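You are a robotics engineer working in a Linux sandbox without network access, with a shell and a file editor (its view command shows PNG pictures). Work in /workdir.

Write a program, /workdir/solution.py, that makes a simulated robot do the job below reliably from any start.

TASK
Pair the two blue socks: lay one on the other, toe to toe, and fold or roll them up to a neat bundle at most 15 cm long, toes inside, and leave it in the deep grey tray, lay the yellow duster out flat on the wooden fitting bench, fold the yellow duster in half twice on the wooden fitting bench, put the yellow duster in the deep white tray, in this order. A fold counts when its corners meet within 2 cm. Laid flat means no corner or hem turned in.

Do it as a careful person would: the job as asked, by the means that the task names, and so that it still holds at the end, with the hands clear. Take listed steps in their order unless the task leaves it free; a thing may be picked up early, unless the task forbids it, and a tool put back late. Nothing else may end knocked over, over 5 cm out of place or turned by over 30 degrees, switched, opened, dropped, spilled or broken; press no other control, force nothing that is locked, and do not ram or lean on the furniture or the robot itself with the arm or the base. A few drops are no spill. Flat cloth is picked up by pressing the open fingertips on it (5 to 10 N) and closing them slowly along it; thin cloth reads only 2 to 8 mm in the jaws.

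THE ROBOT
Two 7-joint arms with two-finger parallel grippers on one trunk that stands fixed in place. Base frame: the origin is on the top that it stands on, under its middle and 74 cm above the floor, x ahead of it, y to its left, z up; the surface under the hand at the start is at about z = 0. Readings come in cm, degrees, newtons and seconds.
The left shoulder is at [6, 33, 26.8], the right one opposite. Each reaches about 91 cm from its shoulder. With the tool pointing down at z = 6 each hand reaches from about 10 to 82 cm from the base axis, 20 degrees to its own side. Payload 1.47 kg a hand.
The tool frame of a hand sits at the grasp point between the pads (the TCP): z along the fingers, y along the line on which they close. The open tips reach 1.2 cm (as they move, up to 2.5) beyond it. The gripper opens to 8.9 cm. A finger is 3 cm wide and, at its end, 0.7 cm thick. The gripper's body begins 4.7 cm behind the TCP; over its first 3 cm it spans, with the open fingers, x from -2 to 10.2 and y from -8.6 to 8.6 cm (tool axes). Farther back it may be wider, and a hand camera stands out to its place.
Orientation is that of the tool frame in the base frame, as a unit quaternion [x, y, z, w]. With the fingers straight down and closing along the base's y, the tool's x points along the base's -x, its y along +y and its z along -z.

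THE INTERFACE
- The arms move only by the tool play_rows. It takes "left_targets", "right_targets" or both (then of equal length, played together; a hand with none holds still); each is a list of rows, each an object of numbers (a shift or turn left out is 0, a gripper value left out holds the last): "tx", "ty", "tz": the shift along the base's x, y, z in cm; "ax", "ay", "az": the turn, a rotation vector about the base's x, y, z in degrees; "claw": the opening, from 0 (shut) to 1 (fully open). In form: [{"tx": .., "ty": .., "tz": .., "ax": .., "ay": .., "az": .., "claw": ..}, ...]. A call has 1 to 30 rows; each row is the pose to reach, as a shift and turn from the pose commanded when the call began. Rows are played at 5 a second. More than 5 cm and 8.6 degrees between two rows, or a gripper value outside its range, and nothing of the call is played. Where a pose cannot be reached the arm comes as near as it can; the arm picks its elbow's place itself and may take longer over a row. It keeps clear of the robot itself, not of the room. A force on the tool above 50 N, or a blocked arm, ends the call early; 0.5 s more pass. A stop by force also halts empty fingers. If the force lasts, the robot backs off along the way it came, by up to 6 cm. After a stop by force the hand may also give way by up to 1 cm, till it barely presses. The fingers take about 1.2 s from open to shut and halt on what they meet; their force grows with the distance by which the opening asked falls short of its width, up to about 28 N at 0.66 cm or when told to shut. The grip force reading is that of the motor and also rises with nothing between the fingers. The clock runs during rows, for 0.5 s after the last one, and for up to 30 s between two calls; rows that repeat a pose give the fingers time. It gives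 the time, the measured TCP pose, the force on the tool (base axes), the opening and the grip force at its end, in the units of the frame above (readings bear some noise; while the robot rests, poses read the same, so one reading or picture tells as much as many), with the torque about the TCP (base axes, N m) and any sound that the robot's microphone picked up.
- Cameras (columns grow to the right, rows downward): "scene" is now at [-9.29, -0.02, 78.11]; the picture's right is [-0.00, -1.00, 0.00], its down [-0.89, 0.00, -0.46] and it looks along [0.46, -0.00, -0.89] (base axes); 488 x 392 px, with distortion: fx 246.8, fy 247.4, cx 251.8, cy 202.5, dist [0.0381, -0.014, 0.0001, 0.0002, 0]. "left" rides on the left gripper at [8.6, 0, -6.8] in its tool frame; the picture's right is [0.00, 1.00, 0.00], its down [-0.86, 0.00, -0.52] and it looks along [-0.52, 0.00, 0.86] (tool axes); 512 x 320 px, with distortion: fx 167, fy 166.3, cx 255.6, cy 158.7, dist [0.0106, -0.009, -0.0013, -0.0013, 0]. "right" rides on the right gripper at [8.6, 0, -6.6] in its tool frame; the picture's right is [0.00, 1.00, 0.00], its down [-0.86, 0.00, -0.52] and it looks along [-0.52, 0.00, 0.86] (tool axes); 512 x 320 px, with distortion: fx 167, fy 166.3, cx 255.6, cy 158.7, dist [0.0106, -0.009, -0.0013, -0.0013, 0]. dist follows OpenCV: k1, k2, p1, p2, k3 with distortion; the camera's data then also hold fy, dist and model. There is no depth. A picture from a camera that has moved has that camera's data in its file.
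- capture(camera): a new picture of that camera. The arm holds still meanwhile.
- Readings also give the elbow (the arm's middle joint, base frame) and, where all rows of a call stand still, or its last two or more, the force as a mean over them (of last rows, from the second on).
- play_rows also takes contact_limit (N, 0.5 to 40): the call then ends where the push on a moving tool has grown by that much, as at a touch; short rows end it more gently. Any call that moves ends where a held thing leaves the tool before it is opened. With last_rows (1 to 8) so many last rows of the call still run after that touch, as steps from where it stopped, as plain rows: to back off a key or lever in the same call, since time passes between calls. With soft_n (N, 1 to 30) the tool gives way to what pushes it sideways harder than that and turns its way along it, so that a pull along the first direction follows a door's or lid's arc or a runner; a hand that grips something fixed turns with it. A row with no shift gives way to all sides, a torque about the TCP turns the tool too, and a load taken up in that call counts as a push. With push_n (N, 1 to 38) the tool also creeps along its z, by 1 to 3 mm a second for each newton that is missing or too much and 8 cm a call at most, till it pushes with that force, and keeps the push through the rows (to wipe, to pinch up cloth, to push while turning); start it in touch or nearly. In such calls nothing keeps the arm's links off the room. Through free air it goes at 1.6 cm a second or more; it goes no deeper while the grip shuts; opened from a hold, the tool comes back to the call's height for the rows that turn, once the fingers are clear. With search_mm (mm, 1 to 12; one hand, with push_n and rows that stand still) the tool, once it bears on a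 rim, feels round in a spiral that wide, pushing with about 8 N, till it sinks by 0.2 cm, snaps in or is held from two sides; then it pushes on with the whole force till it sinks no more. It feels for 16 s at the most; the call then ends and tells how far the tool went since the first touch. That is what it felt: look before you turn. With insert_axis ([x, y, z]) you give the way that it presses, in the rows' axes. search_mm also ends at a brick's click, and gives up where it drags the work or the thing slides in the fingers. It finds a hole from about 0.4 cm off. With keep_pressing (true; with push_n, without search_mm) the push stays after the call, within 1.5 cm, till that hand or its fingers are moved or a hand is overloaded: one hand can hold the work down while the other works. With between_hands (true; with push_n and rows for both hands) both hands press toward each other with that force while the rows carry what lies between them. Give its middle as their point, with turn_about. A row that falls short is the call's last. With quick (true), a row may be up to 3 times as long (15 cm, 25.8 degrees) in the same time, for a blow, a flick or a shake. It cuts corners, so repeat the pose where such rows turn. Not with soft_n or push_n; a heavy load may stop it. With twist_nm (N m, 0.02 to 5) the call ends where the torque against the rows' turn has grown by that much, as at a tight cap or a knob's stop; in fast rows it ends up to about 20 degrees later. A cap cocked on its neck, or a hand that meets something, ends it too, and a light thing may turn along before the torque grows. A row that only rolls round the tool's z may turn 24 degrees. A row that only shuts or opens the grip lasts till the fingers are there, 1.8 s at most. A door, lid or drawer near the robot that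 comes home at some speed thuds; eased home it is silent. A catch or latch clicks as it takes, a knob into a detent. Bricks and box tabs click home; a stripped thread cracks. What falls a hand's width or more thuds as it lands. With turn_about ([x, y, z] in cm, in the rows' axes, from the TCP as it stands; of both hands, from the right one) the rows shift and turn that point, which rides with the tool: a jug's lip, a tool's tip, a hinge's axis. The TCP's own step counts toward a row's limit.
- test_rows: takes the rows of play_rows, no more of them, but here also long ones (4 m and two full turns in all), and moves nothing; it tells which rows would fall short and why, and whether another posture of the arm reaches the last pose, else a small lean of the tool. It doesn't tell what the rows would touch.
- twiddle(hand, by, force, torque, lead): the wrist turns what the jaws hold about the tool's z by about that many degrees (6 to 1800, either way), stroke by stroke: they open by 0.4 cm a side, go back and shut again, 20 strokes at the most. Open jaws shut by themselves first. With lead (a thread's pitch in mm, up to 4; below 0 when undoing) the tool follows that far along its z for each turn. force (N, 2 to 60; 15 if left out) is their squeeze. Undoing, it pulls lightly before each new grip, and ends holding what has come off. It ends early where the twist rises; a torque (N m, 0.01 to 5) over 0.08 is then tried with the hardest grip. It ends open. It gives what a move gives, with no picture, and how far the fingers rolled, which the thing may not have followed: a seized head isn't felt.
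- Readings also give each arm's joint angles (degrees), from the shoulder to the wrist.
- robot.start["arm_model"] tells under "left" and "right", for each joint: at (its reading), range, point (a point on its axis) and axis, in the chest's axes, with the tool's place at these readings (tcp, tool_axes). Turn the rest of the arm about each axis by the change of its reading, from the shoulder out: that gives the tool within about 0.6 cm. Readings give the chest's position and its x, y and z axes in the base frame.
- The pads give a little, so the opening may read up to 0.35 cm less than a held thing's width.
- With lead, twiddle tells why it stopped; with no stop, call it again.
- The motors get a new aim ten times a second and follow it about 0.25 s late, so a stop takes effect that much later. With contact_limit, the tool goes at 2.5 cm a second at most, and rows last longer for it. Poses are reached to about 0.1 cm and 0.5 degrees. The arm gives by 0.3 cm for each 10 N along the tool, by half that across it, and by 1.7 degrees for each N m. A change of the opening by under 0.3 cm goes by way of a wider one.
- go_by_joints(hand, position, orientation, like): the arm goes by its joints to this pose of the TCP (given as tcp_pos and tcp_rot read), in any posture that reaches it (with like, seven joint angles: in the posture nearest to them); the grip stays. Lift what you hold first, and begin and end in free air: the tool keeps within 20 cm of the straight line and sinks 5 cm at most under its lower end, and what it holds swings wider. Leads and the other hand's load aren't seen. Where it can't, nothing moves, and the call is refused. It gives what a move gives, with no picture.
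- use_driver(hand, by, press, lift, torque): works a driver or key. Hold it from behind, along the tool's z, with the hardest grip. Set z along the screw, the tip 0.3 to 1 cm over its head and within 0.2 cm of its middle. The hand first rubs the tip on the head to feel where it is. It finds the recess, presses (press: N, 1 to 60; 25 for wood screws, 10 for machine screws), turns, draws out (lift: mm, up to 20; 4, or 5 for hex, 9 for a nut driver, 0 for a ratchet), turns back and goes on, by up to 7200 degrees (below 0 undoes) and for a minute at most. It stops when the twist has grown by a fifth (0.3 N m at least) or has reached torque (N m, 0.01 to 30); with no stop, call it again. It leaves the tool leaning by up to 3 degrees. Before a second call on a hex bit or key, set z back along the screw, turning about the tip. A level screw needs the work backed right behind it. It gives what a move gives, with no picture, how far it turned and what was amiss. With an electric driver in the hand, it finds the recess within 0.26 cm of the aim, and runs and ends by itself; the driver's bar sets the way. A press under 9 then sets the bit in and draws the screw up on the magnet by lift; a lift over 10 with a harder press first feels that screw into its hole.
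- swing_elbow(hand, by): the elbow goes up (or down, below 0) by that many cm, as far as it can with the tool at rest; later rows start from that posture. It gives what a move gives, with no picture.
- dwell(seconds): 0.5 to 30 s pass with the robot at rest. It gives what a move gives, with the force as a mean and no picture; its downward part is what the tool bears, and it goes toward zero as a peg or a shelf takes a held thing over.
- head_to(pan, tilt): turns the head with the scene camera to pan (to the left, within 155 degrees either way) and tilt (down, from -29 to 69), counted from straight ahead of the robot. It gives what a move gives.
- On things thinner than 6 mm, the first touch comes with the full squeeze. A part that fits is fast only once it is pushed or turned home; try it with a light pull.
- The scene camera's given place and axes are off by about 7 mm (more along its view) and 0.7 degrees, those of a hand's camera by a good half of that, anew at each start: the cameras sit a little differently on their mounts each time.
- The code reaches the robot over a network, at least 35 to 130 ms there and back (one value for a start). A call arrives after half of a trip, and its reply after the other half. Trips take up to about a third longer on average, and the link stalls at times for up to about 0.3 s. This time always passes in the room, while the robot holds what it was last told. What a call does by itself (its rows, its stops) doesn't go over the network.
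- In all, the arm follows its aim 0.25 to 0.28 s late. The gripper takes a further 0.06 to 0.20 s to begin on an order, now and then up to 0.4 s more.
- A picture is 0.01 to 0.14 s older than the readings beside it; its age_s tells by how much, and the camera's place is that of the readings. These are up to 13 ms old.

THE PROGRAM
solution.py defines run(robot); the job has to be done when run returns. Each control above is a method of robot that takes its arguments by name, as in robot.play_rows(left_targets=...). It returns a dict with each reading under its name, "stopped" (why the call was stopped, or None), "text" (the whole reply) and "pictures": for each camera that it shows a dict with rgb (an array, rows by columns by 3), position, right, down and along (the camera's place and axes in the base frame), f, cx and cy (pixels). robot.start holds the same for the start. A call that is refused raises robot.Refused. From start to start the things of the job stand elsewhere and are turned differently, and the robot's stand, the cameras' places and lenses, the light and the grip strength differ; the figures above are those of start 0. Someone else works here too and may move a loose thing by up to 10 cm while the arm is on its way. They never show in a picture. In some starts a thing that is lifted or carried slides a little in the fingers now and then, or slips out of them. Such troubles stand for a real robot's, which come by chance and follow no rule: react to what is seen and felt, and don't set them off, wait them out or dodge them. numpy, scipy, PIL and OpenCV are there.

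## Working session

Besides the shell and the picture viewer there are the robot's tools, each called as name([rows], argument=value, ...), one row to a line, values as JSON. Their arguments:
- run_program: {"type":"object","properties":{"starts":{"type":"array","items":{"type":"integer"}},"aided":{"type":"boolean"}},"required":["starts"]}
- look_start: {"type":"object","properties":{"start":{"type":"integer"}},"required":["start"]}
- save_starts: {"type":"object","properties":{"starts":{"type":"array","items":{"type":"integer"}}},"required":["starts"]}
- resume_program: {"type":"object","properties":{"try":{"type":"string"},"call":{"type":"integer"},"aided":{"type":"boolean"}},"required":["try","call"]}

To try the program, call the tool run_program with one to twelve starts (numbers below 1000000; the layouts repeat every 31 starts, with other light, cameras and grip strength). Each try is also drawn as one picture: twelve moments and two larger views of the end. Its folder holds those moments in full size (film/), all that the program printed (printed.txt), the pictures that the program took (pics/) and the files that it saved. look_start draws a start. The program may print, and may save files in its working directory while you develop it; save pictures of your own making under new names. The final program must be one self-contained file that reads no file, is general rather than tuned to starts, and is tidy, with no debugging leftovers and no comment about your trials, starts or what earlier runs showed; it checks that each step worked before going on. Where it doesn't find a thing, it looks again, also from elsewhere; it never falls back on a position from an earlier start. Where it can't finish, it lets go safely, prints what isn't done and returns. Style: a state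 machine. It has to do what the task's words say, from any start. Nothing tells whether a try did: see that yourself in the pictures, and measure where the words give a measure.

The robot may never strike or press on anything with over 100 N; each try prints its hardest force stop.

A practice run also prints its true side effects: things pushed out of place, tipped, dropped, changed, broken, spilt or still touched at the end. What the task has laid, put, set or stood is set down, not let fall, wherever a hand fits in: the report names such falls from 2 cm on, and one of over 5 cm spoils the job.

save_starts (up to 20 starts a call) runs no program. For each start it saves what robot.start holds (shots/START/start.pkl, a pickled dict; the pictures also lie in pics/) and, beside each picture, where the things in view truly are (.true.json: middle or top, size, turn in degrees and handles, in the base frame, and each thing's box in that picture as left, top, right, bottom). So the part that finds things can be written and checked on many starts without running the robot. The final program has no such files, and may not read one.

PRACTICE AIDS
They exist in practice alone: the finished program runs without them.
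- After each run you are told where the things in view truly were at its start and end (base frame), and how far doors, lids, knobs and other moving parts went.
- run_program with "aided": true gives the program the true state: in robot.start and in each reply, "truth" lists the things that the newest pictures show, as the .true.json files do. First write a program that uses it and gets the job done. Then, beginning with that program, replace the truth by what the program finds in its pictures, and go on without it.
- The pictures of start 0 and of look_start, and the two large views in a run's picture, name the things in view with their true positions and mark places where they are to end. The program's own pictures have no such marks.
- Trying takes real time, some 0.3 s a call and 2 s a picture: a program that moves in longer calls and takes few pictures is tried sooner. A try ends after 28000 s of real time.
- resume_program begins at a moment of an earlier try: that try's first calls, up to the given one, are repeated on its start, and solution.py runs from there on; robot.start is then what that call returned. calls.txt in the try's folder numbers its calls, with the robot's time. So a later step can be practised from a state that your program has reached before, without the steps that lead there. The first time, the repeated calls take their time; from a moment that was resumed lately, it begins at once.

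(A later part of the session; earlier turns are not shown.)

```bash
cd /workdir; wc -l src/*.py dev/*.py | tail -50; cat src/e_job.py
```

```text
    28 dev/e11.py
    14 dev/e12.py
     2 dev/e13.py
    24 dev/e14.py
     6 dev/e15.py
    20 dev/e16.py
    56 dev/e17.py
    28 dev/e2.py
     6 dev/e3.py
    57 dev/e4.py
    37 dev/e5.py
    34 dev/e6.py
   104 dev/e7.py
     7 dev/e8.py
    54 dev/e9.py
    18 dev/fake.py
    55 dev/hooks.py
    17 dev/kin.py
    22 dev/lay.py
    16 dev/lays.py
     7 dev/mkrooms.py
    54 dev/rep.py
    19 dev/sheet.py
    29 dev/t1.py
     9 dev/t_block.py
    31 dev/t_dry.py
    27 dev/t_f1.py
    21 dev/t_f2.py
    14 dev/t_hub.py
    10 dev/t_parts.py
    22 dev/t_plan.py
     7 dev/t_q.py
    13 dev/t_sc.py
    11 dev/t_shelf.py
    21 dev/t_shelf2.py
     9 dev/t_spread.py
    23 dev/t_st.py
    15 dev/t_swivel.py
    15 dev/t_toes.py
    47 dev/tail.py
    13 dev/v_all.py
    11 dev/v_lays.py
    12 dev/v_look.py
     9 dev/v_peek.py
    20 dev/v_q.py
     9 dev/v_raw.py
    15 dev/v_sites.py
    22 dev/v_socks.py
    16 dev/v_zmax.py
  3427 total


# --------------------------------------------------------------------------------------------
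# The job
# --------------------------------------------------------------------------------------------

PANS = (-70.0, 70.0, 0.0)
COLOUR = {"socks": is_blue, "duster": is_yellow}
EDGE = 1
BUNDLE_LENGTH = 15.0
FLAT_AREA = 780.0           # the least that the duster covers when nothing of it is turned in
FRESH_STARTS = 3            # how often a badly folded duster is opened again
ATTEMPTS = {"survey": 3, "draw_sock": 5, "lay_out_sock": 4, "stack_socks": 4, "fold_toes": 3, "fold_heels": 3, "stow_socks": 4,
            "drag_duster": 14, "spread_duster": 12, "fold_in_half": 6, "fold_in_quarter": 6, "stow_duster": 6, "lift_out_duster": 4}
SETBACKS = 15
STEPS = ("pairing the socks", "folding the socks to a bundle", "leaving the bundle in the grey tray", "laying the duster out flat",
         "folding the duster in half", "folding it in half again", "putting it in the white tray")


class Job:
    """The state machine. Each state returns the next one. The states that act are followed by an
    inspection, which judges from a new picture how far the work has really come."""

    def __init__(self, robot):
        self.arms = Arms(robot)
        self.room = None
        self.inspection = self.survey
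        self.done = 0           # how many of the steps have been seen to be done
        self.flaws = []         # what was left short of what is asked
        self.places = {}        # the box round each cloth where it is expected
        self.shapes = []        # the patches of the cloth that was looked at last
        self.sock_area = self.sock_length = None
        self.stack = None
        self.leg = None         # direction from the socks' heels to their cuffs
        self.sites = self.spread = None
        self.corners = []       # of the duster, to take it by
        self.hem = self.side = None     # the laid-out duster's measures along its first crease and across it
        self.folds = []         # the direction in which each of its folds went
        self.second = None      # the direction in which the second is to go
        self.fresh_starts = 0

    # Finding things ---------------------------------------------------------------------------

    def patches(self, view, name, around, half=45.0):
        return [shape for shape in cloth_in(view, COLOUR[name], around, half=half) if self.room.bench.distance(shape.centre) < 3.0]

    def find(self, name):
        """The patches of a cloth, all of it in view of a hand's camera."""
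        place = self.places[name]
        for _ in range(4):
            shapes = self.patches(self.arms.look(replace(place, size=place.size + 5.0)), name, place.centre)
            if not shapes:
                place = self.search(name)
                continue
            outline = np.vstack([shape.outline for shape in shapes])
            place = self.places[name] = Box.around(outline)
            if all(shape.whole for shape in shapes):
                return shapes
            cut = np.vstack([shape.outline[shape.unseen] for shape in shapes])
            place = Box.around(np.vstack([outline, cut + 8.0 * direction(cut - place.centre)]))
        raise Setback(f"no clear view of the {name}")

    def search(self, name, views=()):
        """Roughly where a cloth is: from the head's pictures, else from a hand that goes over the bench."""
        bench = self.room.bench
        if not views:
            self.arms.travel({})
            views = [self.arms.scene(pan) for pan in PANS]
        tiles = (self.arms.look(Box(bench.centre + unit(bench.angle) * along, bench.angle, np.array([30.0, 50.0])))
                 for along in (45.0, -45.0, 15.0, -15.0))
        for group in chain([views], ([tile] for tile in tiles)):
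            outlines = [shape.outline for view in group for shape in self.patches(view, name, bench.centre, 80.0)]
            if outlines:
                return Box.around(np.vstack(outlines))
        raise Setback(f"the {name} cannot be found")

    def find_trays(self, views=()):
        """Looks at the places where the bench has not been seen bare until both trays are found."""
        found, grid = [], Grid(self.room.bench.centre, 80.0, 1.0)
        unseen = Room(self.room.bench).free(grid.points) > 0
        reachable = np.max([self.room.margin(hand, Pose(grid.points, 1.0, heading(grid.points - SHOULDER[hand][:2]),
                                                        direction(grid.points - SHOULDER[hand][:2]) * lean))
                            for hand in HANDS for lean in (-25.0, 0.0, 25.0)], axis=0) > 0
        for _ in range(10):
            for view in views:
                surfaces = Surfaces(view, grid, 0.0)
                unseen &= ~ndimage.binary_opening(surfaces.wood | surfaces.cloth)
            spot = grid.points.reshape(-1, 2)[(ndimage.distance_transform_edt(unseen) * np.where(reachable, 1.0, 0.3)).argmax()]
            views = [self.arms.look(Box(spot, 0.0, np.full(2, TRAY_SIDE)))]
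            unseen &= norm(grid.points - spot) > 3.0
            for whiteness, tray in trays_in(views[0], self.room.bench, spot):
                if norm(tray.centre - spot) < 16.0 and all(norm(tray.centre - known.centre) > 12.0 for _, known in found):
                    found.append((whiteness, tray))
                    unseen &= tray.distance(grid.points) > 1.0
            if len(found) >= 2:
                found.sort(key=lambda entry: entry[0])
                self.room.trays = {"grey": found[0][1], "white": found[-1][1]}
                return
        raise Setback("the trays cannot be found")

    def find_tray(self, name):
        """Looks at a tray again, which someone may have moved."""
        for _ in range(3):
            old = self.room.trays[name]
            view = self.arms.look(replace(old, size=old.size + 4.0))
            trays = [tray for whiteness, tray in trays_in(view, self.room.bench, old.centre)
                     if norm(tray.centre - old.centre) < 14.0 and whiteness * (1 if name == "white" else -1) > -1.0]
            if not trays:
                self.find_trays()
                continue
            tray = self.room.trays[name] = min(trays, key=lambda tray: norm(tray.centre - old.centre))
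            if norm(tray.centre - old.centre) < 3.0:
                return tray
        raise Setback(f"no clear view of the {name} tray")

    def in_tray(self, name):
        return self.find_tray(name).distance(self.shapes[0].outline).max() < 0.8

    # Handling ---------------------------------------------------------------------------------

    def reach_for(self, name, shape, grips, opening):
        """Brings the hands over their grips; returns the grips as corrected by a close look."""
        self.arms.travel(grips, {hand: opening for hand in grips})
        shifts = {hand: shift_since(shape, self.arms.picture(hand), COLOUR[name], grip.xy) for hand, grip in grips.items()}
        if any(shift is None for shift in shifts.values()):
            raise Setback(f"the {name} moved")
        return {hand: grip.shifted(shifts[hand]) for hand, grip in grips.items()}

    def take(self, name, shape, grips, opening, top=1.0):
        grips = self.reach_for(name, shape, grips, opening)
        self.arms.pinch(grips, top)
        return grips

    def take_edge(self, name, flap, hand, grip, inward):
        self.arms.scoop(self.reach_for(name, self.shapes[0], {hand: grip}, flap.opening), inward, flap)

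    def trail(self, hand, path):
        """Takes a pinched sock along a hanging path and lets it go."""
        for part, step in ((path[:4], 3.5), (path[4:5], 2.0), (path[5:], 2.5)):
            self.arms.glide({hand: part}, step)
            self.arms.check_hold([hand])
        self.arms.let_go([hand], TOE_JAWS)

    def fold_over(self, name, flap, edge, inward, place):
        """Carries the layers at an edge over to a place."""
        _, hand, grip, goal = plan_flap(self.room, flap, edge, inward, place)
        self.take_edge(name, flap, hand, grip, inward)
        self.arms.glide({hand: fold_path(self.arms.pose(hand), goal, flap.height, flap.lean)}, 2.0)
        self.arms.check_hold([hand])
        self.arms.open_from(hand, inward if flap.lean > 10 else -inward, flap.jaws)
        pose = self.arms.pose(hand)
        back = -pose.axes()[2] * 4.0
        self.arms.glide({hand: [pose.shifted(back[:2], back[2]), replace(pose.shifted(back[:2], 9.0), lean=np.zeros(2))]}, 2.0)

    def stow(self, name, flap, inward, tray_name, way_in):
        """Takes a folded cloth by an edge and lays it in a tray; returns the angle by which it was turned."""
        size, tray = self.shapes[0].extent(inward), self.room.trays[tray_name]
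        hanging = size[0] - flap.bite
        _, hand, grip, side = plan_stow(self.room, flap, self.shapes[0].end(-inward), inward, size, tray, way_in)
        self.take_edge(name, flap, hand, grip, inward)
        upright = replace(self.arms.pose(hand), lean=np.zeros(2))
        self.arms.glide({hand: [upright.shifted(inward * 0.2 * up, up) for up in (2.0, max(hanging + 3.0, CLEAR))]}, 1.5)
        for _ in range(3):
            _, place, lying = plan_place(self.room, hand, tray, flap, size, side, way_in)
            path = way_in(place, lying, hanging)
            self.arms.travel({hand: replace(path[0], z=hanging + TRAY_HEIGHT + 4.0)})
            self.arms.check_hold([hand])
            if not tray_gone(self.arms.picture(hand), tray):
                self.places[name] = tray
                self.arms.glide({hand: path}, 1.2)
                self.arms.open_from(hand, lying, flap.jaws)
                self.arms.glide({hand: [self.arms.pose(hand).shifted(up=up) for up in (4.0, 10.0)]}, 2.0)
                return heading(lying) - heading(inward)
            tray = self.find_tray(tray_name)
        raise Setback(f"the {tray_name} tray is not where it was seen")

    def put_down(self):
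        """Sets whatever the hands hold down on the bench, and lets go."""
        shut = [hand for hand in HANDS if self.arms.holds(hand)]
        holding = [hand for hand in shut if self.arms.width(hand) > EMPTY]
        with suppress(Setback):
            if len(holding) == 1 and self.arms.pose(holding[0]).z > CLEAR:
                pose = self.arms.pose(holding[0])
                self.arms.travel({holding[0]: plan_rest(self.room, holding[0], pose.xy, pose.z)})
        with suppress(Setback):
            if holding:
                self.arms.feel({hand: self.room.within_reach(hand, replace(self.arms.pose(hand), z=1.5)) for hand in holding}, 0.5, 4.0)
        with suppress(Setback):
            if shut:
                self.arms.let_go(shut, 4.5)

    # States: the survey and the socks ---------------------------------------------------------

    def survey(self):
        views = [self.arms.scene(pan) for pan in PANS]
        bench = bench_in(views)
        if bench is None:
            raise Setback("the bench cannot be found")
        self.room = self.arms.room = Room(bench)
        for view in views:
            view.balance(bench)
        for hand in HANDS:
            self.arms.straighten(hand)
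        self.places = {name: self.search(name, views) for name in COLOUR}
        self.find_trays(views)
        return self.inspect_socks

    def inspect_socks(self):
        self.inspection = self.inspect_socks
        self.shapes = self.find("socks")
        singles = (self.shapes if len(self.shapes) > 1 else self.shapes[0].cut_at_notches())[:2]
        area, length = sum(shape.area for shape in self.shapes), self.shapes[0].box.size[0]
        if self.stack is None:
            self.sock_area, self.sock_length = area / 2, max(single.box.size[0] for single in singles)
        if len(self.shapes) > 1 or area > 1.25 * self.sock_area or length > self.sock_length + 3.0:
            self.done = 0
            if len(singles) < 2 or any(single.area < 0.8 * self.sock_area or single.box.size[0] < 0.85 * self.sock_length for single in singles):
                return self.lay_out_sock
            self.stack = plan_stack(self.room, [Sock(single) for single in singles])
            return self.draw_sock if self.stack.cramped(self.room) else self.stack_socks
        self.done = 1
        if length > 0.8 * self.sock_length:
            return self.fold_toes
        stowed = length < TRAY_SIDE and self.in_tray("grey")
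        if length > BUNDLE_LENGTH + 2.0 and not stowed:
            return self.fold_heels
        self.done = 2
        if not stowed:
            return self.stow_socks
        if length > BUNDLE_LENGTH + 0.5:
            self.flaws.append(f"the socks' bundle is {length:.0f} cm long")
        self.done = 3
        return self.inspect_duster

    def draw_sock(self):
        """Draws a sock's toe away from a tray, so that the hand fits in."""
        sock, lean, other = self.stack.cramped(self.room)[0]
        hand, grip, shift = plan_draw(self.room, sock, lean, other)
        grip = self.take("socks", sock.shape, {hand: grip}, TOE_JAWS)[hand]
        self.arms.glide({hand: [grip.shifted(up=1.5), grip.shifted(shift, 1.5), grip.shifted(shift, 0.8)]}, 1.2)
        self.arms.let_go([hand], TOE_JAWS + 1.0)
        return self.inspect_socks

    def lay_out_sock(self):
        """Takes a sock that lies crumpled or askew by its farthest end, and lays it out beside the other again."""
        if self.stack is None:
            raise Setback("the two socks cannot be told apart")
        distance = self.stack.lower.shape.distance
        shape = max(self.shapes, key=lambda shape: distance(shape.outline).max())
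        end = shape.outline[distance(shape.outline).argmax()]
        inward = direction(shape.points[norm(shape.points - end) < 7.0].mean(axis=0) - end)
        hand, grip, path = plan_lay_out(self.room, end, inward, self.stack.upper)
        self.take("socks", shape, {hand: grip}, TOE_JAWS, 2.5)
        self.places["socks"] = Box.around(np.vstack([self.stack.upper.shape.outline, self.stack.lower.shape.outline]))
        self.trail(hand, path)
        return self.inspect_socks

    def stack_socks(self):
        plan = self.stack
        grip = self.take("socks", plan.upper.shape, {plan.hand: plan.grip}, TOE_JAWS)[plan.hand]
        self.leg = plan.lower.leg
        self.trail(plan.hand, plan.path(grip))
        self.places["socks"] = plan.lower.shape.box
        return self.inspect_socks

    def fold_toes(self):
        pair = Sock(self.shapes[0], self.leg)
        self.leg = pair.leg
        place = pair.cuff - pair.leg * TOES_SHORT + left_of(pair.leg) * pair.heel_side * TOES_ASIDE
        self.fold_over("socks", TOES, pair.toe, direction(place - pair.toe), place)
        self.places["socks"] = Box((pair.bend + pair.cuff) / 2, heading(pair.leg), np.array([24.0, 12.0]))
        return self.inspect_socks

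    def fold_heels(self):
        shape = self.shapes[0]
        leg = self.leg = unit(wrap(shape.box.angle, heading(self.leg), 180.0))
        self.fold_over("socks", HEELS, shape.end(-leg), leg, shape.end(leg))
        return self.inspect_socks

    def stow_socks(self):
        self.leg = turned(self.leg, self.stow("socks", BUNDLE, self.leg, "grey", lay_path))
        return self.inspect_socks

    # States: the duster -----------------------------------------------------------------------

    def inspect_duster(self):
        self.inspection = self.inspect_duster
        self.shapes = self.find("duster")
        shape = self.shapes[0]
        self.corners = square_corners(shape)
        if self.corners and shape.area > FLAT_AREA and shape.box.size[1] > 0.9 * shape.box.size[0]:
            self.done, self.folds = 4, []
            return self.fold_in_half
        stowed = shape.area < TRAY_SIDE ** 2 and self.in_tray("white") if len(self.folds) == 2 else False
        if len(self.folds) == 2 and self.fold_counts(shape, 1):
            self.folds.pop()
        if self.folds and (self.fold_counts(shape, len(self.folds)) or self.accept(shape)):
            self.done = 4 + len(self.folds) + stowed
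            return None if stowed else self.stow_duster if len(self.folds) == 2 else self.fold_in_quarter
        self.done = 3
        if self.room.trays["white"].distance(shape.centre) < 0:
            return self.lift_out_duster
        self.corners = shape.corners()
        if self.folds:
            self.fresh_starts += 1
            self.corners = [corner for corner in self.corners if all((corner.xy - shape.centre) @ over > 0 for over in self.folds)] or self.corners
            self.folds = []
        self.sites = self.sites or Sites(self.room)
        self.spread = plan_spread(self.room, self.sites, self.corners)
        return self.spread_duster if self.spread else self.drag_duster

    def fold_counts(self, shape, folds):
        """Whether the duster's outline is that of so many good folds."""
        over = unit(wrap(shape.box.angle, heading(self.folds[0]), 90.0))
        expected = np.array([self.side / 2 + 0.4, self.hem / folds + 0.5 * folds])
        return np.abs(shape.extent(over) - expected).max() < 1.3 and shape.area > 0.88 * shape.box.size.prod()

    def accept(self, shape):
        """When no fresh start is left, a fold that is out is noted and kept."""
        if self.fresh_starts < FRESH_STARTS or shape.area > 1.3 * self.hem * self.side / 2 ** len(self.folds):
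            return False
        self.flaws.append("the duster's corners may be more than 2 cm apart")
        return True

    def lift_out_duster(self):
        shape = self.shapes[0]
        hand, grip = plan_lift(self.room, shape.centre, CORNER_JAWS)
        self.fresh_starts += bool(self.folds)
        self.folds = []
        self.arms.travel({hand: grip}, {hand: CORNER_JAWS})
        self.arms.pinch({hand: grip}, TRAY_HEIGHT)
        self.arms.glide({hand: [grip.shifted(up=HANG - 3.0)]}, 2.5)
        rest = plan_rest(self.room, hand, self.sites.centre[self.sites.score.argmax()], HANG - 3.0)
        self.places["duster"] = Box(rest.xy, 0.0, np.full(2, SIDE))
        self.arms.travel({hand: rest})
        self.put_down()
        return self.inspect_duster

    def drag_duster(self):
        """Pulls the duster along by a corner, which opens it and shows its other corners."""
        shape = self.shapes[0]
        plans = [(plan_drag(self.room, corner), corner) for corner in self.corners]
        _, hand, grip, end = best((score + 8 * corner.quality() - 8 * (corner.quality() < 0.02), *plan) for (score, *plan), corner in plans)
        grip = self.take("duster", shape, {hand: grip}, CORNER_JAWS, 2.0)[hand]
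        length, way = norm(end.xy - grip.xy), direction(end.xy - grip.xy)
        self.places["duster"] = Box(end.xy - 14.0 * way, heading(way), np.array([34.0, 26.0]))
        pull = [replace(end, xy=grip.xy + way * along, z=6.0) for along in (10.0, length - 5.0)]
        self.arms.glide({hand: [grip.shifted(up=3.0), *pull, end]}, 3.5)
        self.arms.let_go([hand], CORNER_JAWS + 0.5)
        return self.inspect_duster

    def spread_duster(self):
        """Holds the duster up by two corners, draws its hem taut and trails it onto the bench."""
        plan = self.spread
        grips = self.take("duster", self.shapes[0], plan.grips, CORNER_JAWS, 1.5)
        self.places["duster"] = Box(plan.centre, heading(plan.ahead), np.full(2, SIDE))
        self.arms.glide(plan.carry(grips), 3.5)
        self.arms.check_hold(HANDS)
        self.arms.feel({hand: self.room.within_reach(hand, pose) for hand, pose in plan.hanging(SIDE + 4.0).items()}, 0.2, 2.5)
        gap = norm(self.arms.pose("left").xy - self.arms.pose("right").xy) - 0.4
        self.arms.glide({hand: [pose] for hand, pose in plan.hanging(gap).items()}, 2.5)
        self.arms.glide(plan.lay(gap), 2.5)
        self.arms.let_go(HANDS, CORNER_JAWS + 0.5)
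        return self.inspect_duster

    def fold_in_half(self):
        shape = self.shapes[0]
        over, grips, goals = plan_first_fold(self.room, self.corners)
        hem = direction(grips["left"].xy - grips["right"].xy)
        self.hem, self.side = shape.extent(hem)
        half = self.places["duster"] = Box(shape.centre + over * self.side / 4, heading(hem), np.array([self.hem, self.side / 2]))
        _, self.second = best((plan_flap(self.room, HALVED, half.centre - way * self.hem / 2, way, half.centre + way * self.hem / 2)[0], way)
                              for way in (hem, -hem))
        self.arms.scoop(self.reach_for("duster", shape, grips, FLAT.opening), over, FLAT)
        self.folds = [over]
        paths = {hand: fold_path(self.arms.pose(hand), goals[hand] + SKEW * self.second, FLAT.height) for hand in HANDS}
        self.arms.glide({hand: [pose.shifted(-0.3 * SIGN[hand] * hem) for pose in path[:-1]] + path[-1:] for hand, path in paths.items()}, 2.5)
        self.arms.let_go(HANDS, FLAT.jaws)
        return self.inspect_duster

    def fold_in_quarter(self):
        shape = self.shapes[0]
        over, aside = unit(wrap(shape.box.angle, heading(self.second), 180.0)), self.folds[0] * HALVED.aside
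        self.folds.append(over)
        self.fold_over("duster", HALVED, shape.end(-over) + aside, over, shape.end(over) + aside)
        self.places["duster"] = Box(shape.centre + 7.0 * over, shape.box.angle, np.full(2, SIDE / 2))
        return self.inspect_duster

    def stow_duster(self):
        """Carries the duster by its second crease, which holds all its layers together."""
        inward = unit(wrap(self.shapes[0].box.angle, heading(self.folds[EDGE]), 90.0))
        swing = self.stow("duster", QUARTERED, inward, "white", comb_path)
        self.folds = [turned(over, swing) for over in self.folds]
        return self.inspect_duster
```

```bash
cd /workdir; cat src/d_plans.py; cat src/z_run.py
```

```text
# --------------------------------------------------------------------------------------------
# Plans for the duster
# --------------------------------------------------------------------------------------------

SIDE = 30.0                 # room to allow for the laid-out duster
RUN_UP = 5.0                # how far its hem is dragged when it is laid
HANG = 30.0                 # height at which it is held up
CORNER_JAWS = 4.0           # opening for a pinch at a corner
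OVERHANG = 0.5              # how far outside a hem the outer finger starts
SIDE_IN = 1.2               # how far from the hem beside it a corner is pinched
SKEW = 0.8                  # by which the first fold is laid askew, since the outer layer needs more length in the second
RIM_ROOM = 0.5              # how far the gripper is to stay from a tray's walls


@dataclass
class Flap:
    """How layers of cloth are taken by their edge and let go again."""
    bite: float             # from the edge to the finger that presses on them
    top: float              # the most that they may stand over the bench
    press: float            # how far they are pressed down
    thickness: float        # in the shut jaws
    short: float = 0.0      # how far short of the edge's place the jaws stop
    height: float = 2.0     # of the fingertips when they let go
    lean: float = 0.0       # of the fingers then, back toward the crease
    jaws: float = 4.0       # the opening that lets go
    overhang: float = OVERHANG
    sink: float = 0.35
    pace: float = 0.5
    aside: float = 0.0

    @property
    def opening(self):
        return self.bite + self.overhang

    def grip(self, hand, edge, inward, side):
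        return unwound(hand, Pose(edge + inward * (self.bite - self.overhang) / 2, 0.0, heading(inward) + side))


FLAT = Flap(bite=3.5, top=1.0, press=0.3, thickness=0.6, short=3.5, height=1.8, jaws=4.5, sink=0.1)
HALVED = Flap(bite=6.0, top=1.5, press=0.35, thickness=1.1, short=6.3, height=2.4)
QUARTERED = Flap(bite=5.0, top=4.0, press=0.4, thickness=1.4, height=1.8, overhang=1.5, sink=0.2)
TOES = Flap(bite=4.0, top=1.8, press=0.3, thickness=0.6, short=4.0, height=2.0, lean=30.0, sink=0.3)
HEELS = Flap(bite=5.5, top=3.0, press=0.35, thickness=1.0, short=3.5, height=3.0, lean=20.0)
BUNDLE = Flap(bite=8.0, top=4.0, press=0.5, thickness=1.8, height=2.2, sink=0.5)


def corner_grip(corner, toward, turn_side):
    """The pinch at a corner that closes across the hem which leads most nearly toward a heading."""
    hem = max((turned(corner.inward, a) for a in (-45, 45)), key=lambda leg: leg @ toward)
    close = np.sqrt(2) * corner.inward - hem
    return Pose(corner.xy + close * (CORNER_JAWS / 2 - OVERHANG) + hem * SIDE_IN, 0.0, heading(hem * turn_side))


def path_score(room, hand, grip, path):
    """How well one arm can pinch and then follow a path: zero at best."""
    return 3 * min(room.margin(hand, grip, alone=True) - 1.0, 0.0) + room.ease_of({hand: grip}, {hand: path})


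def upright_margin(room, hand, xy, axis):
    """The margin for pinching at points with the camera one way or the other along an axis."""
    return np.max([room.margin(hand, unwound(hand, Pose(xy, 0.0, heading(axis * side)))) for side in (-1, 1)], axis=0)


def carry_margin(room, hand, xy, z, axis):
    """The same for carrying, where the hand may lean at a small cost."""
    leans = [room.leaning(hand, unwound(hand, Pose(xy, z, heading(axis * side)))) for side in (-1, 1)]
    return np.max([np.minimum(margin, 1.0) - norm(lean) / 60 for lean, margin in leans], axis=0)


def pair_score(room, stages):
    """How well both arms can take the poses of a two-handed move. The first poses are pinches."""
    scores = []
    for number, poses in enumerate(stages):
        if number == 0:
            scores += [3 * np.minimum(room.margin(hand, pose), 1.0) - 3 for hand, pose in poses.items()]
        else:
            leans = {hand: room.leaning(hand, pose) for hand, pose in poses.items()}
            scores += [3 * np.minimum(margin, 0.0) - norm(lean) / 30 for lean, margin in leans.values()]
            poses = {hand: replace(pose, lean=leans[hand][0]) for hand, pose in poses.items()}
        scores.append(np.minimum(Arm("left", poses["left"]).gap(Arm("right", poses["right"])) - 3.0, 0.0))
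    return np.min(np.broadcast_arrays(*scores), axis=0)


class Sites:
    """Places where both hands can lay the duster out and fold it, with a score for each."""

    def __init__(self, room, keep=500):
        x, y, angle = (v.ravel() for v in np.meshgrid(np.arange(10.0, 75.0, 2.0), np.arange(-45.0, 60.0, 2.0), np.arange(0.0, 360.0, 7.5)))
        centre, ahead = np.stack([x, y], -1), unit(angle)
        across = left_of(ahead) * np.sign(ahead[:, :1])
        use = (across[:, 1] > 0.45) & (room.free(centre) > SIDE / 2)
        centre, ahead, across = centre[use], ahead[use], across[use]
        rim = [(a, b) for a in np.linspace(-SIDE / 2 - RUN_UP / 2, SIDE / 2, 7) for b in np.linspace(-SIDE / 2, SIDE / 2, 7)]
        clear = np.min([room.free(centre + ahead * a + across * b) for a, b in rim], axis=0)
        use = clear > 1.0
        centre, ahead, across, clear = centre[use], ahead[use], across[use], clear[use]

        def both(margin, along, *z):
            return np.min([margin(room, hand, centre + ahead * along + across * SIGN[hand] * (SIDE / 2 - SIDE_IN), *z, across)
                           for hand in HANDS], axis=0)

        pinch = [both(upright_margin, end * (SIDE / 2 - 1.5)) for end in (1, -1)]
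        reach = [both(carry_margin, end * (SIDE / 2 - 2.0), 1.0) for end in (1, -1)]
        lay = np.minimum(both(carry_margin, -SIDE / 2 - RUN_UP, HANG), reach[0])
        fold = np.maximum(np.minimum(pinch[0], reach[1]), np.minimum(pinch[1], reach[0]))
        score = (3 * lay + 3 * np.minimum(fold, 1.0) + np.clip(pinch, -3.0, 2.5).sum(axis=0) / 2
                 + 0.7 * np.minimum(clear, 6.0) + 2 * across[:, 1])
        best = np.concatenate([np.nonzero(way)[0][np.argsort(-score[way])[:keep // 2]] for way in (ahead[:, 0] > 0, ahead[:, 0] <= 0)])
        self.centre, self.ahead, self.across = centre[best], ahead[best], across[best]
        self.score = score[best] - score.max(initial=-np.inf)


@dataclass
class Spread:
    """How to take the duster by two corners and lay it out."""
    grips: dict
    turns: dict
    centre: np.ndarray
    ahead: np.ndarray
    across: np.ndarray
    height: float = HANG    # at which it is carried there

    def held(self, along, z, gap):
        return {hand: Pose(self.centre + self.ahead * along + self.across * SIGN[hand] * gap / 2, z, self.turns[hand]) for hand in HANDS}

    def hanging(self, gap):
        return self.held(-SIDE / 2 - RUN_UP, HANG, gap)

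    def carry(self, grips):
        """The paths from the pinches to where the duster hangs."""
        hem = grips["left"].xy - grips["right"].xy
        gap, swing = norm(hem) - 1.0, wrap(heading(self.across) - heading(hem))
        hang, paths = self.hanging(gap), {hand: [] for hand in HANDS}
        for share, z in ((0.0, 3.0), (0.4, min(self.height, HANG - 5.0)), (0.7, self.height), (1.0, self.height), (1.0, HANG)):
            poses = {hand: grips[hand].toward(hang[hand], share) for hand in HANDS}
            middle = (poses["left"].xy + poses["right"].xy) / 2
            for hand in HANDS:
                paths[hand].append(Pose(middle + unit(heading(hem) + share * swing) * SIGN[hand] * gap / 2, z, poses[hand].turn))
        return paths

    def lay(self, gap):
        """The paths that trail the hanging duster onto the bench."""
        start, end = -SIDE / 2 - RUN_UP, SIDE / 2 - 1.5
        steps = ((start + 3.0, HANG - 4.5), (end - 17.0, 17.0), (end - 3.0, 3.5), (end, 0.9))
        return {hand: [self.held(along, z, gap)[hand] for along, z in steps] for hand in HANDS}

    def ease(self, room):
        carry, lay, taut = self.carry(self.grips), self.lay(SIDE - 3.0), self.hanging(SIDE - 1.0)
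        return room.ease_of(self.grips, {hand: [*carry[hand], taut[hand], *lay[hand]] for hand in HANDS}) - (HANG - self.height) / 10


def spreads(room, sites, corners):
    """The most promising ways to lay the duster out by the corner for each hand, each as its rough
    score, the part of it that does not depend on the arms' reach, and the plan."""
    hem = direction(corners["left"].xy - corners["right"].xy)
    swing = wrap(heading(sites.across) - heading(hem))
    body = np.sign(cross(hem, corners["left"].inward + corners["right"].inward))
    flipped = body * cross(sites.across, sites.ahead) > 0
    for sides in ((-1, -1), (1, -1), (1, 1), (-1, 1)):
        grips = {hand: unwound(hand, corner_grip(corners[hand], -SIGN[hand] * hem, side)) for hand, side in zip(HANDS, sides)}
        pinch = pair_score(room, [grips])
        if pinch < -4:
            continue
        turns = {hand: wrap(heading(sites.across), grips[hand].turn + swing, 180.0) for hand in HANDS}
        ways = Spread(grips, turns, sites.centre, sites.ahead, sites.across)
        hang = ways.hanging(norm(grips["left"].xy - grips["right"].xy) - 1.0)
        halfway = {hand: replace(grips[hand].toward(hang[hand], 0.4), z=CLEAR) for hand in HANDS}
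        merit = (pinch + sites.score + 10 * corners["left"].quality() * corners["right"].quality()
                 - 4.0 * flipped - np.abs(swing) / 90 - norm(hang["left"].xy - grips["left"].xy) / 60)
        score = merit + 2 * pair_score(room, [grips, halfway, hang, ways.held(SIDE / 2 - 1.5, 1.0, SIDE - 2 * SIDE_IN)])
        for i in np.argsort(-score)[:4]:
            yield score[i], merit[i], Spread(grips, {hand: turns[hand][i] for hand in HANDS}, sites.centre[i], sites.ahead[i], sites.across[i])


def plan_spread(room, sites, corners):
    """The best way to lay the duster out by two corners that seem to share a hem; None if there is none."""
    ways = []
    for left, right in permutations([corner for corner in corners if corner.quality() > 0.2], 2):
        hem = left.xy - right.xy
        skew = max(abs(wrap(heading(left.inward) - heading(-hem))), abs(wrap(heading(right.inward) - heading(hem))))
        same_side = cross(hem, left.inward) * cross(hem, right.inward) > 0
        if 19 < norm(hem) < 33 and direction(hem)[1] > 0.1 and same_side and skew < 100:
            ways += spreads(room, sites, {"left": left, "right": right})
    plans = []
    for _, merit, plan in sorted(ways, key=lambda way: -way[0])[:8]:
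        for height in (HANG, 22.0, 15.0):
            ease = replace(plan, height=height).ease(room)
            if ease > -3.5 and merit > -9.0:
                plans.append((merit + 2 * ease, replace(plan, height=height)))
                break
    return best(plans)[1] if plans else None


def fold_path(grip, goal, end_height, end_lean=0.0):
    """The arc along which a pinched hem is carried over to a goal."""
    way = goal - grip.xy
    return [Pose(grip.xy + way * share, max(rise * norm(way), end_height + lift), grip.turn,
                 grip.lean * (1 - share) - direction(way) * end_lean * share)
            for share, rise, lift in ((0.03, 0.0, 1.5), (0.25, 0.28, 0.0), (0.5, 0.38, 0.0), (0.75, 0.28, 0.0), (0.95, 0.0, 2.0), (1.0, 0.0, 0.0))]


def plan_first_fold(room, corners):
    """The best hem to carry over with both hands: the way that it goes, the grips and their goals."""
    plans = []
    for i, order in product(range(4), (1, -1)):
        source = dict(zip(HANDS, (corners[i].xy, corners[(i + 1) % 4].xy)[::order]))
        target = dict(zip(HANDS, (corners[i - 1].xy, corners[(i + 2) % 4].xy)[::order]))
        hem, over = direction(source["left"] - source["right"]), direction(sum(target[hand] - source[hand] for hand in HANDS))
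        goals = {hand: target[hand] - over * FLAT.short - SIGN[hand] * hem * SIDE_IN for hand in HANDS}
        for sides in product((-90, 90), repeat=2) if hem[1] > 0.2 else ():
            grips = {hand: FLAT.grip(hand, source[hand] - SIGN[hand] * hem * SIDE_IN, over, side) for hand, side in zip(HANDS, sides)}
            paths = {hand: fold_path(grips[hand], goals[hand], FLAT.height) for hand in HANDS}
            score = pair_score(room, [grips] + [{hand: paths[hand][k] for hand in HANDS} for k in (2, -1)])
            plans.append((score + 0.3 * hem[1], over, grips, goals))
    return best(plans)[1:]


def plan_flap(room, flap, edge, inward, place):
    """The best way to carry an edge over to a place: its score, the hand, the grip and the goal."""
    plans, goal = [], place - direction(place - edge) * flap.short
    for hand, side in product(HANDS, (-90, 90)):
        grip = flap.grip(hand, edge, inward, side)
        rims = room.off_rims(replace(grip, lean=inward * 8.0), flap.opening)
        score = path_score(room, hand, grip, fold_path(grip, goal, flap.height, flap.lean)) + 10 * min(rims - RIM_ROOM, 0.0)
        plans.append((score - abs(Arm(hand, grip).roll) / 300, hand, grip, goal))
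    return best(plans)


def plan_drag(room, corner):
    """The best way to pull the duster along by a corner, so that it opens and comes to lie where
    both hands reach it: its score, the hand, the pinch and the pose at which the pull ends."""
    ends = Grid((40.0, 10.0), 48.0, 4.0).points.reshape(-1, 2)
    ends = ends[(room.free(ends) > 5.0) & (norm(ends - corner.xy) > 20.0)]
    length, way = norm(ends - corner.xy), direction(ends - corner.xy)
    tails = ends - 24.0 * way
    leftward = way[:, 1:] > 0
    reach = np.minimum(upright_margin(room, "left", np.where(leftward, ends, tails), way),
                       upright_margin(room, "right", np.where(leftward, tails, ends), way))
    lying = np.min([room.free(ends - way * back) - width for back, width in ((0, 6), (8, 10), (16, 14), (24, 14))], axis=0)
    passing = np.min([room.off_obstacles(ends - way * length[:, None] * share) for share in np.linspace(0, 0.8, 9)], axis=0)
    score = (np.minimum(reach, 4.0) + 0.6 * np.minimum(lying, 0.0) + 0.3 * np.minimum(passing - 12.0, 0.0)
             - 1.5 * (way @ corner.inward) + 2 * np.abs(way[:, 1]) - np.abs(length - 38.0) / 12)
    plans = []
    for hand in HANDS:
        for leg, side in ((45, 1), (45, -1), (-45, 1), (-45, -1)):
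            grip = unwound(hand, corner_grip(corner, turned(corner.inward, leg), side))
            end = Pose(ends, 1.0, grip.turn + wrap(heading(-way) - heading(corner.inward)))
            margins = [room.leaning(hand, replace(end, z=z), alone=True)[1] for z in (1.0, CLEAR)]
            total = score + 8 * (min(room.margin(hand, grip, alone=True), room.off_rims(grip, CORNER_JAWS), 0.5) + np.minimum(np.min(margins, axis=0), 0.5))
            plans.append((total.max() - abs(Arm(hand, grip).roll) / 300, hand, grip, end.at(total.argmax())))
    return best(plans)


# --------------------------------------------------------------------------------------------
# Plans for the socks and the trays
# --------------------------------------------------------------------------------------------

TOE_GRIP = (3.9, 2.7)       # back from the toe and toward the sole: the sock hangs straight from there
TOE_JAWS = 3.0
TOE_SHRINK = 0.6            # by which the pinch leaves a toe shorter
TOES_SHORT = 6.0            # how far short of the cuffs the toes are laid
TOES_ASIDE = 2.0            # and how far toward the heels' side


def hanging_path(grip, rise, place, lay):
    """Peels a sock off the bench along one heading, and lays it down along another with its held end at a place."""
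    up = [(1, 4, 5), (9, 12, 15), (22, 25, 30), (32, 37, 45)]
    down = [(35, 37, 45), (35, 35.5, 45), (20, 21.5, 35), (7, 8.5, 25), (0, 1.2, 20)]
    return [Pose(start.xy + unit(way) * along, z, start.turn, unit(way) * lean)
            for start, way, steps in ((grip, rise, up), (place, lay, down)) for along, z, lean in steps]


@dataclass
class Stack:
    """How one hand lays the upper sock on the lower."""
    hand: str
    grip: Pose
    upper: Sock
    lower: Sock

    def path(self, grip):
        upper, lower = self.upper, self.lower
        place = Pose(lower.on_foot(*TOE_GRIP) + lower.foot * TOE_SHRINK, 0.0, grip.turn + wrap(heading(lower.chord) - heading(upper.chord)))
        return hanging_path(grip, heading(upper.chord), place, heading(lower.chord))

    def cramped(self, room):
        """The socks whose toes lie too near a tray, each with the hand's lean there and the other sock."""
        ends = ((self.lower, 20.0, self.upper), (self.upper, 0.0, self.lower))
        return [(sock, lean, other) for sock, lean, other in ends if toe_room(room, sock, lean) < RIM_ROOM]


def plan_stack(room, socks):
    """The best way to lay one sock on the other."""
    plans = []
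    for hand, side, (upper, lower) in product(HANDS, (-90, 90), (socks, socks[::-1])):
        plan = Stack(hand, unwound(hand, Pose(upper.on_foot(*TOE_GRIP), 0.0, heading(upper.chord) + side)), upper, lower)
        score = path_score(room, hand, plan.grip, plan.path(plan.grip)) + min(room.free(lower.shape.outline).min(), 6.0) / 2
        plans.append((score - abs(Arm(hand, plan.grip).roll) / 300, plan))
    return best(plans)[1]


def plan_lay_out(room, end, inward, sock):
    """The best way to take a sock by an end and lay it out where it lay before: the hand, the pinch and the path."""
    plans = []
    for hand, side in product(HANDS, (-90, 90)):
        grip = unwound(hand, Pose(end + inward * 2.5, 0.0, heading(inward) + side))
        place = Pose(sock.on_foot(*TOE_GRIP), 0.0, grip.turn + wrap(heading(sock.chord) - heading(inward)))
        path = hanging_path(grip, heading(inward), place, heading(sock.chord))
        plans.append((path_score(room, hand, grip, path) + 10 * min(room.off_rims(grip, TOE_JAWS), 0.0), hand, grip, path))
    return best(plans)[1:]


def toe_room(room, sock, lean, shift=np.zeros(2)):
    """How far the gripper is from the trays when it holds a sock's toe on the bench."""
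    return room.off_rims(Pose(sock.on_foot(*TOE_GRIP) + shift, 0.0, heading(sock.chord) + 90, sock.chord * lean), TOE_JAWS)


def plan_draw(room, sock, lean, other):
    """The best way to draw a sock along by its cuff till its toe has room: the hand, the pinch and the shift."""
    shifts = (np.arange(2.0, 12.0)[:, None, None] * unit(heading(sock.chord) + np.arange(-30.0, 31.0, 5.0))).reshape(-1, 2)
    outlines = sock.shape.outline[::5] + shifts[:, None]
    score = (5 * np.minimum(toe_room(room, sock, lean, shifts - 0.5 * direction(shifts)), RIM_ROOM + 0.2) - norm(shifts) / 5
             + np.minimum(room.free(outlines).min(axis=1), 0.5) - np.abs(cross(sock.chord, shifts)) / 3
             + 2 * np.minimum(other.shape.distance(outlines).min(axis=1), 0.8))
    plans = []
    for hand in HANDS:
        xy = sock.cuff - sock.leg * 2.5
        grip = room.within_reach(hand, Pose(xy, 0.0, heading(xy - SHOULDER[hand][:2])))
        total = score + 3 * np.minimum(room.leaning(hand, grip.shifted(shifts, 1.0), alone=True)[1], 0.0) + path_score(room, hand, grip, [grip])
        plans.append((total.max(), hand, grip, shifts[total.argmax()]))
    return best(plans)[1:]


def lay_path(place, inward, hanging):
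    """Lowers what hangs from the jaws and draws it back, so that it comes to lie along inward from a place."""
    return [replace(place, xy=place.xy + inward * ahead, z=place.z + up)
            for ahead, up in ((hanging - 1.0, max(hanging + 2.0, 8.0)), (hanging - 1.5, hanging - 1.5), (0.4 * hanging, 0.55 * hanging), (0.0, 0.0))]


def comb_path(place, inward, hanging):
    """Draws what hangs from the jaws over a tray's rim and down into it, so that all its layers trail along inward from a place."""
    return [replace(place, xy=place.xy + inward * ahead, z=z)
            for ahead, z in ((hanging + 6.0, hanging + 2.0), (hanging + 1.0, hanging - 0.5), (hanging - 3.5, 6.0), (hanging - 6.0, 3.0), (0.0, place.z))]


def plan_place(room, hand, tray, flap, size, side, path):
    """The best way to lay something that is held by an edge square in a tray: its score, the pose
    at which it is let go, and the way that it lies from there. size is its length and width."""
    slack = np.maximum((TRAY_SIDE - size) / 2 - 2.0, 0.0)
    along, across, angle, tilt = (v.ravel() for v in np.meshgrid(*(np.linspace(-1, 1, 5) * most for most in slack),
                                                                 tray.angle + np.arange(4) * 90.0, np.arange(-20.0, 21.0, 5.0)))
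    inward, turn = unit(angle), angle + side
    xy = tray.centre + inward * (along + flap.bite - (size[0] + flap.thickness) / 2)[:, None] + left_of(inward) * across[:, None]
    poses = unwound(hand, Pose(xy, flap.height, turn, unit(turn) * tilt[:, None]))
    margin = np.min([room.margin(hand, pose, alone=True) for pose in path(poses, inward, size[0] - flap.bite)], axis=0)
    rims = room.off_rims(poses.shifted(-inward * (flap.jaws - flap.thickness) / 2), flap.jaws)
    score = (3 * np.minimum(margin - 0.5, 0.0) + 5 * np.minimum(rims - RIM_ROOM, 0.0) - np.abs(tilt) / 10 - np.hypot(along, across) / 3
             - np.abs(Arm(hand, poses).roll) / 300)
    return score.max(), poses.at(score.argmax()), inward[score.argmax()]


def plan_stow(room, flap, edge, inward, size, tray, path):
    """The best way to take something by an edge to a tray: its score, the hand, the grip and the camera's side."""
    plans = []
    for hand, side in product(HANDS, (-90, 90)):
        grip = flap.grip(hand, edge, inward, side)
        rims = room.off_rims(replace(grip, lean=inward * 12.0), flap.opening)
        score = (path_score(room, hand, grip, [grip.shifted(up=CLEAR)]) + 10 * min(rims - RIM_ROOM, 0.0)
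                 + plan_place(room, hand, tray, flap, size, side, path)[0])
        plans.append((score - abs(Arm(hand, grip).roll) / 300, hand, grip, side))
    return best(plans)


def plan_lift(room, xy, opening):
    """The best hand and pinch for lifting cloth straight up from a point."""
    plans = []
    for hand in HANDS:
        grips = unwound(hand, Pose(xy, 0.0, np.arange(0.0, 360.0, 15.0)))
        score = (3 * np.minimum(room.margin(hand, grips, alone=True), 1.0) + 10 * np.minimum(room.off_rims(grips, opening), RIM_ROOM)
                 - np.abs(Arm(hand, grips).roll) / 300)
        plans.append((score.max(), hand, grips.at(score.argmax())))
    return best(plans)[1:]


def plan_rest(room, hand, near, z):
    """The pose at a height over the clear place near a point on which a hand can best set cloth down."""
    xy = Grid(near, 60.0, 3.0).points.reshape(-1, 2)
    poses = Pose(xy, 1.0, heading(xy - SHOULDER[hand][:2]))
    margin = np.minimum(room.margin(hand, poses, alone=True), room.leaning(hand, replace(poses, z=z), alone=True)[1])
    return replace(poses.at(np.argmax(np.minimum(room.free(xy), 14.0) + 5 * np.minimum(margin, 0.5) - norm(xy - near) / 10)), z=z)


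def run(robot):
    job = Job(robot)
    state, attempts, setbacks = job.survey, Counter(), []
    while state:
        name = state.__name__
        attempts[name] += 1
        if attempts[name] > ATTEMPTS.get(name, np.inf) or len(setbacks) > SETBACKS:
            print(f"Giving up at {name}." + (f" Last setback: {setbacks[-1]}." if setbacks else ""))
            break
        try:
            state = state()
        except (Setback, ValueError) as setback:
            setbacks.append(setback)
            job.put_down()
            state = job.inspection
    undone = [*STEPS[job.done:], *dict.fromkeys(job.flaws)]
    print("Not done: " + "; ".join(undone) + "." if undone else "The job is done.")
```

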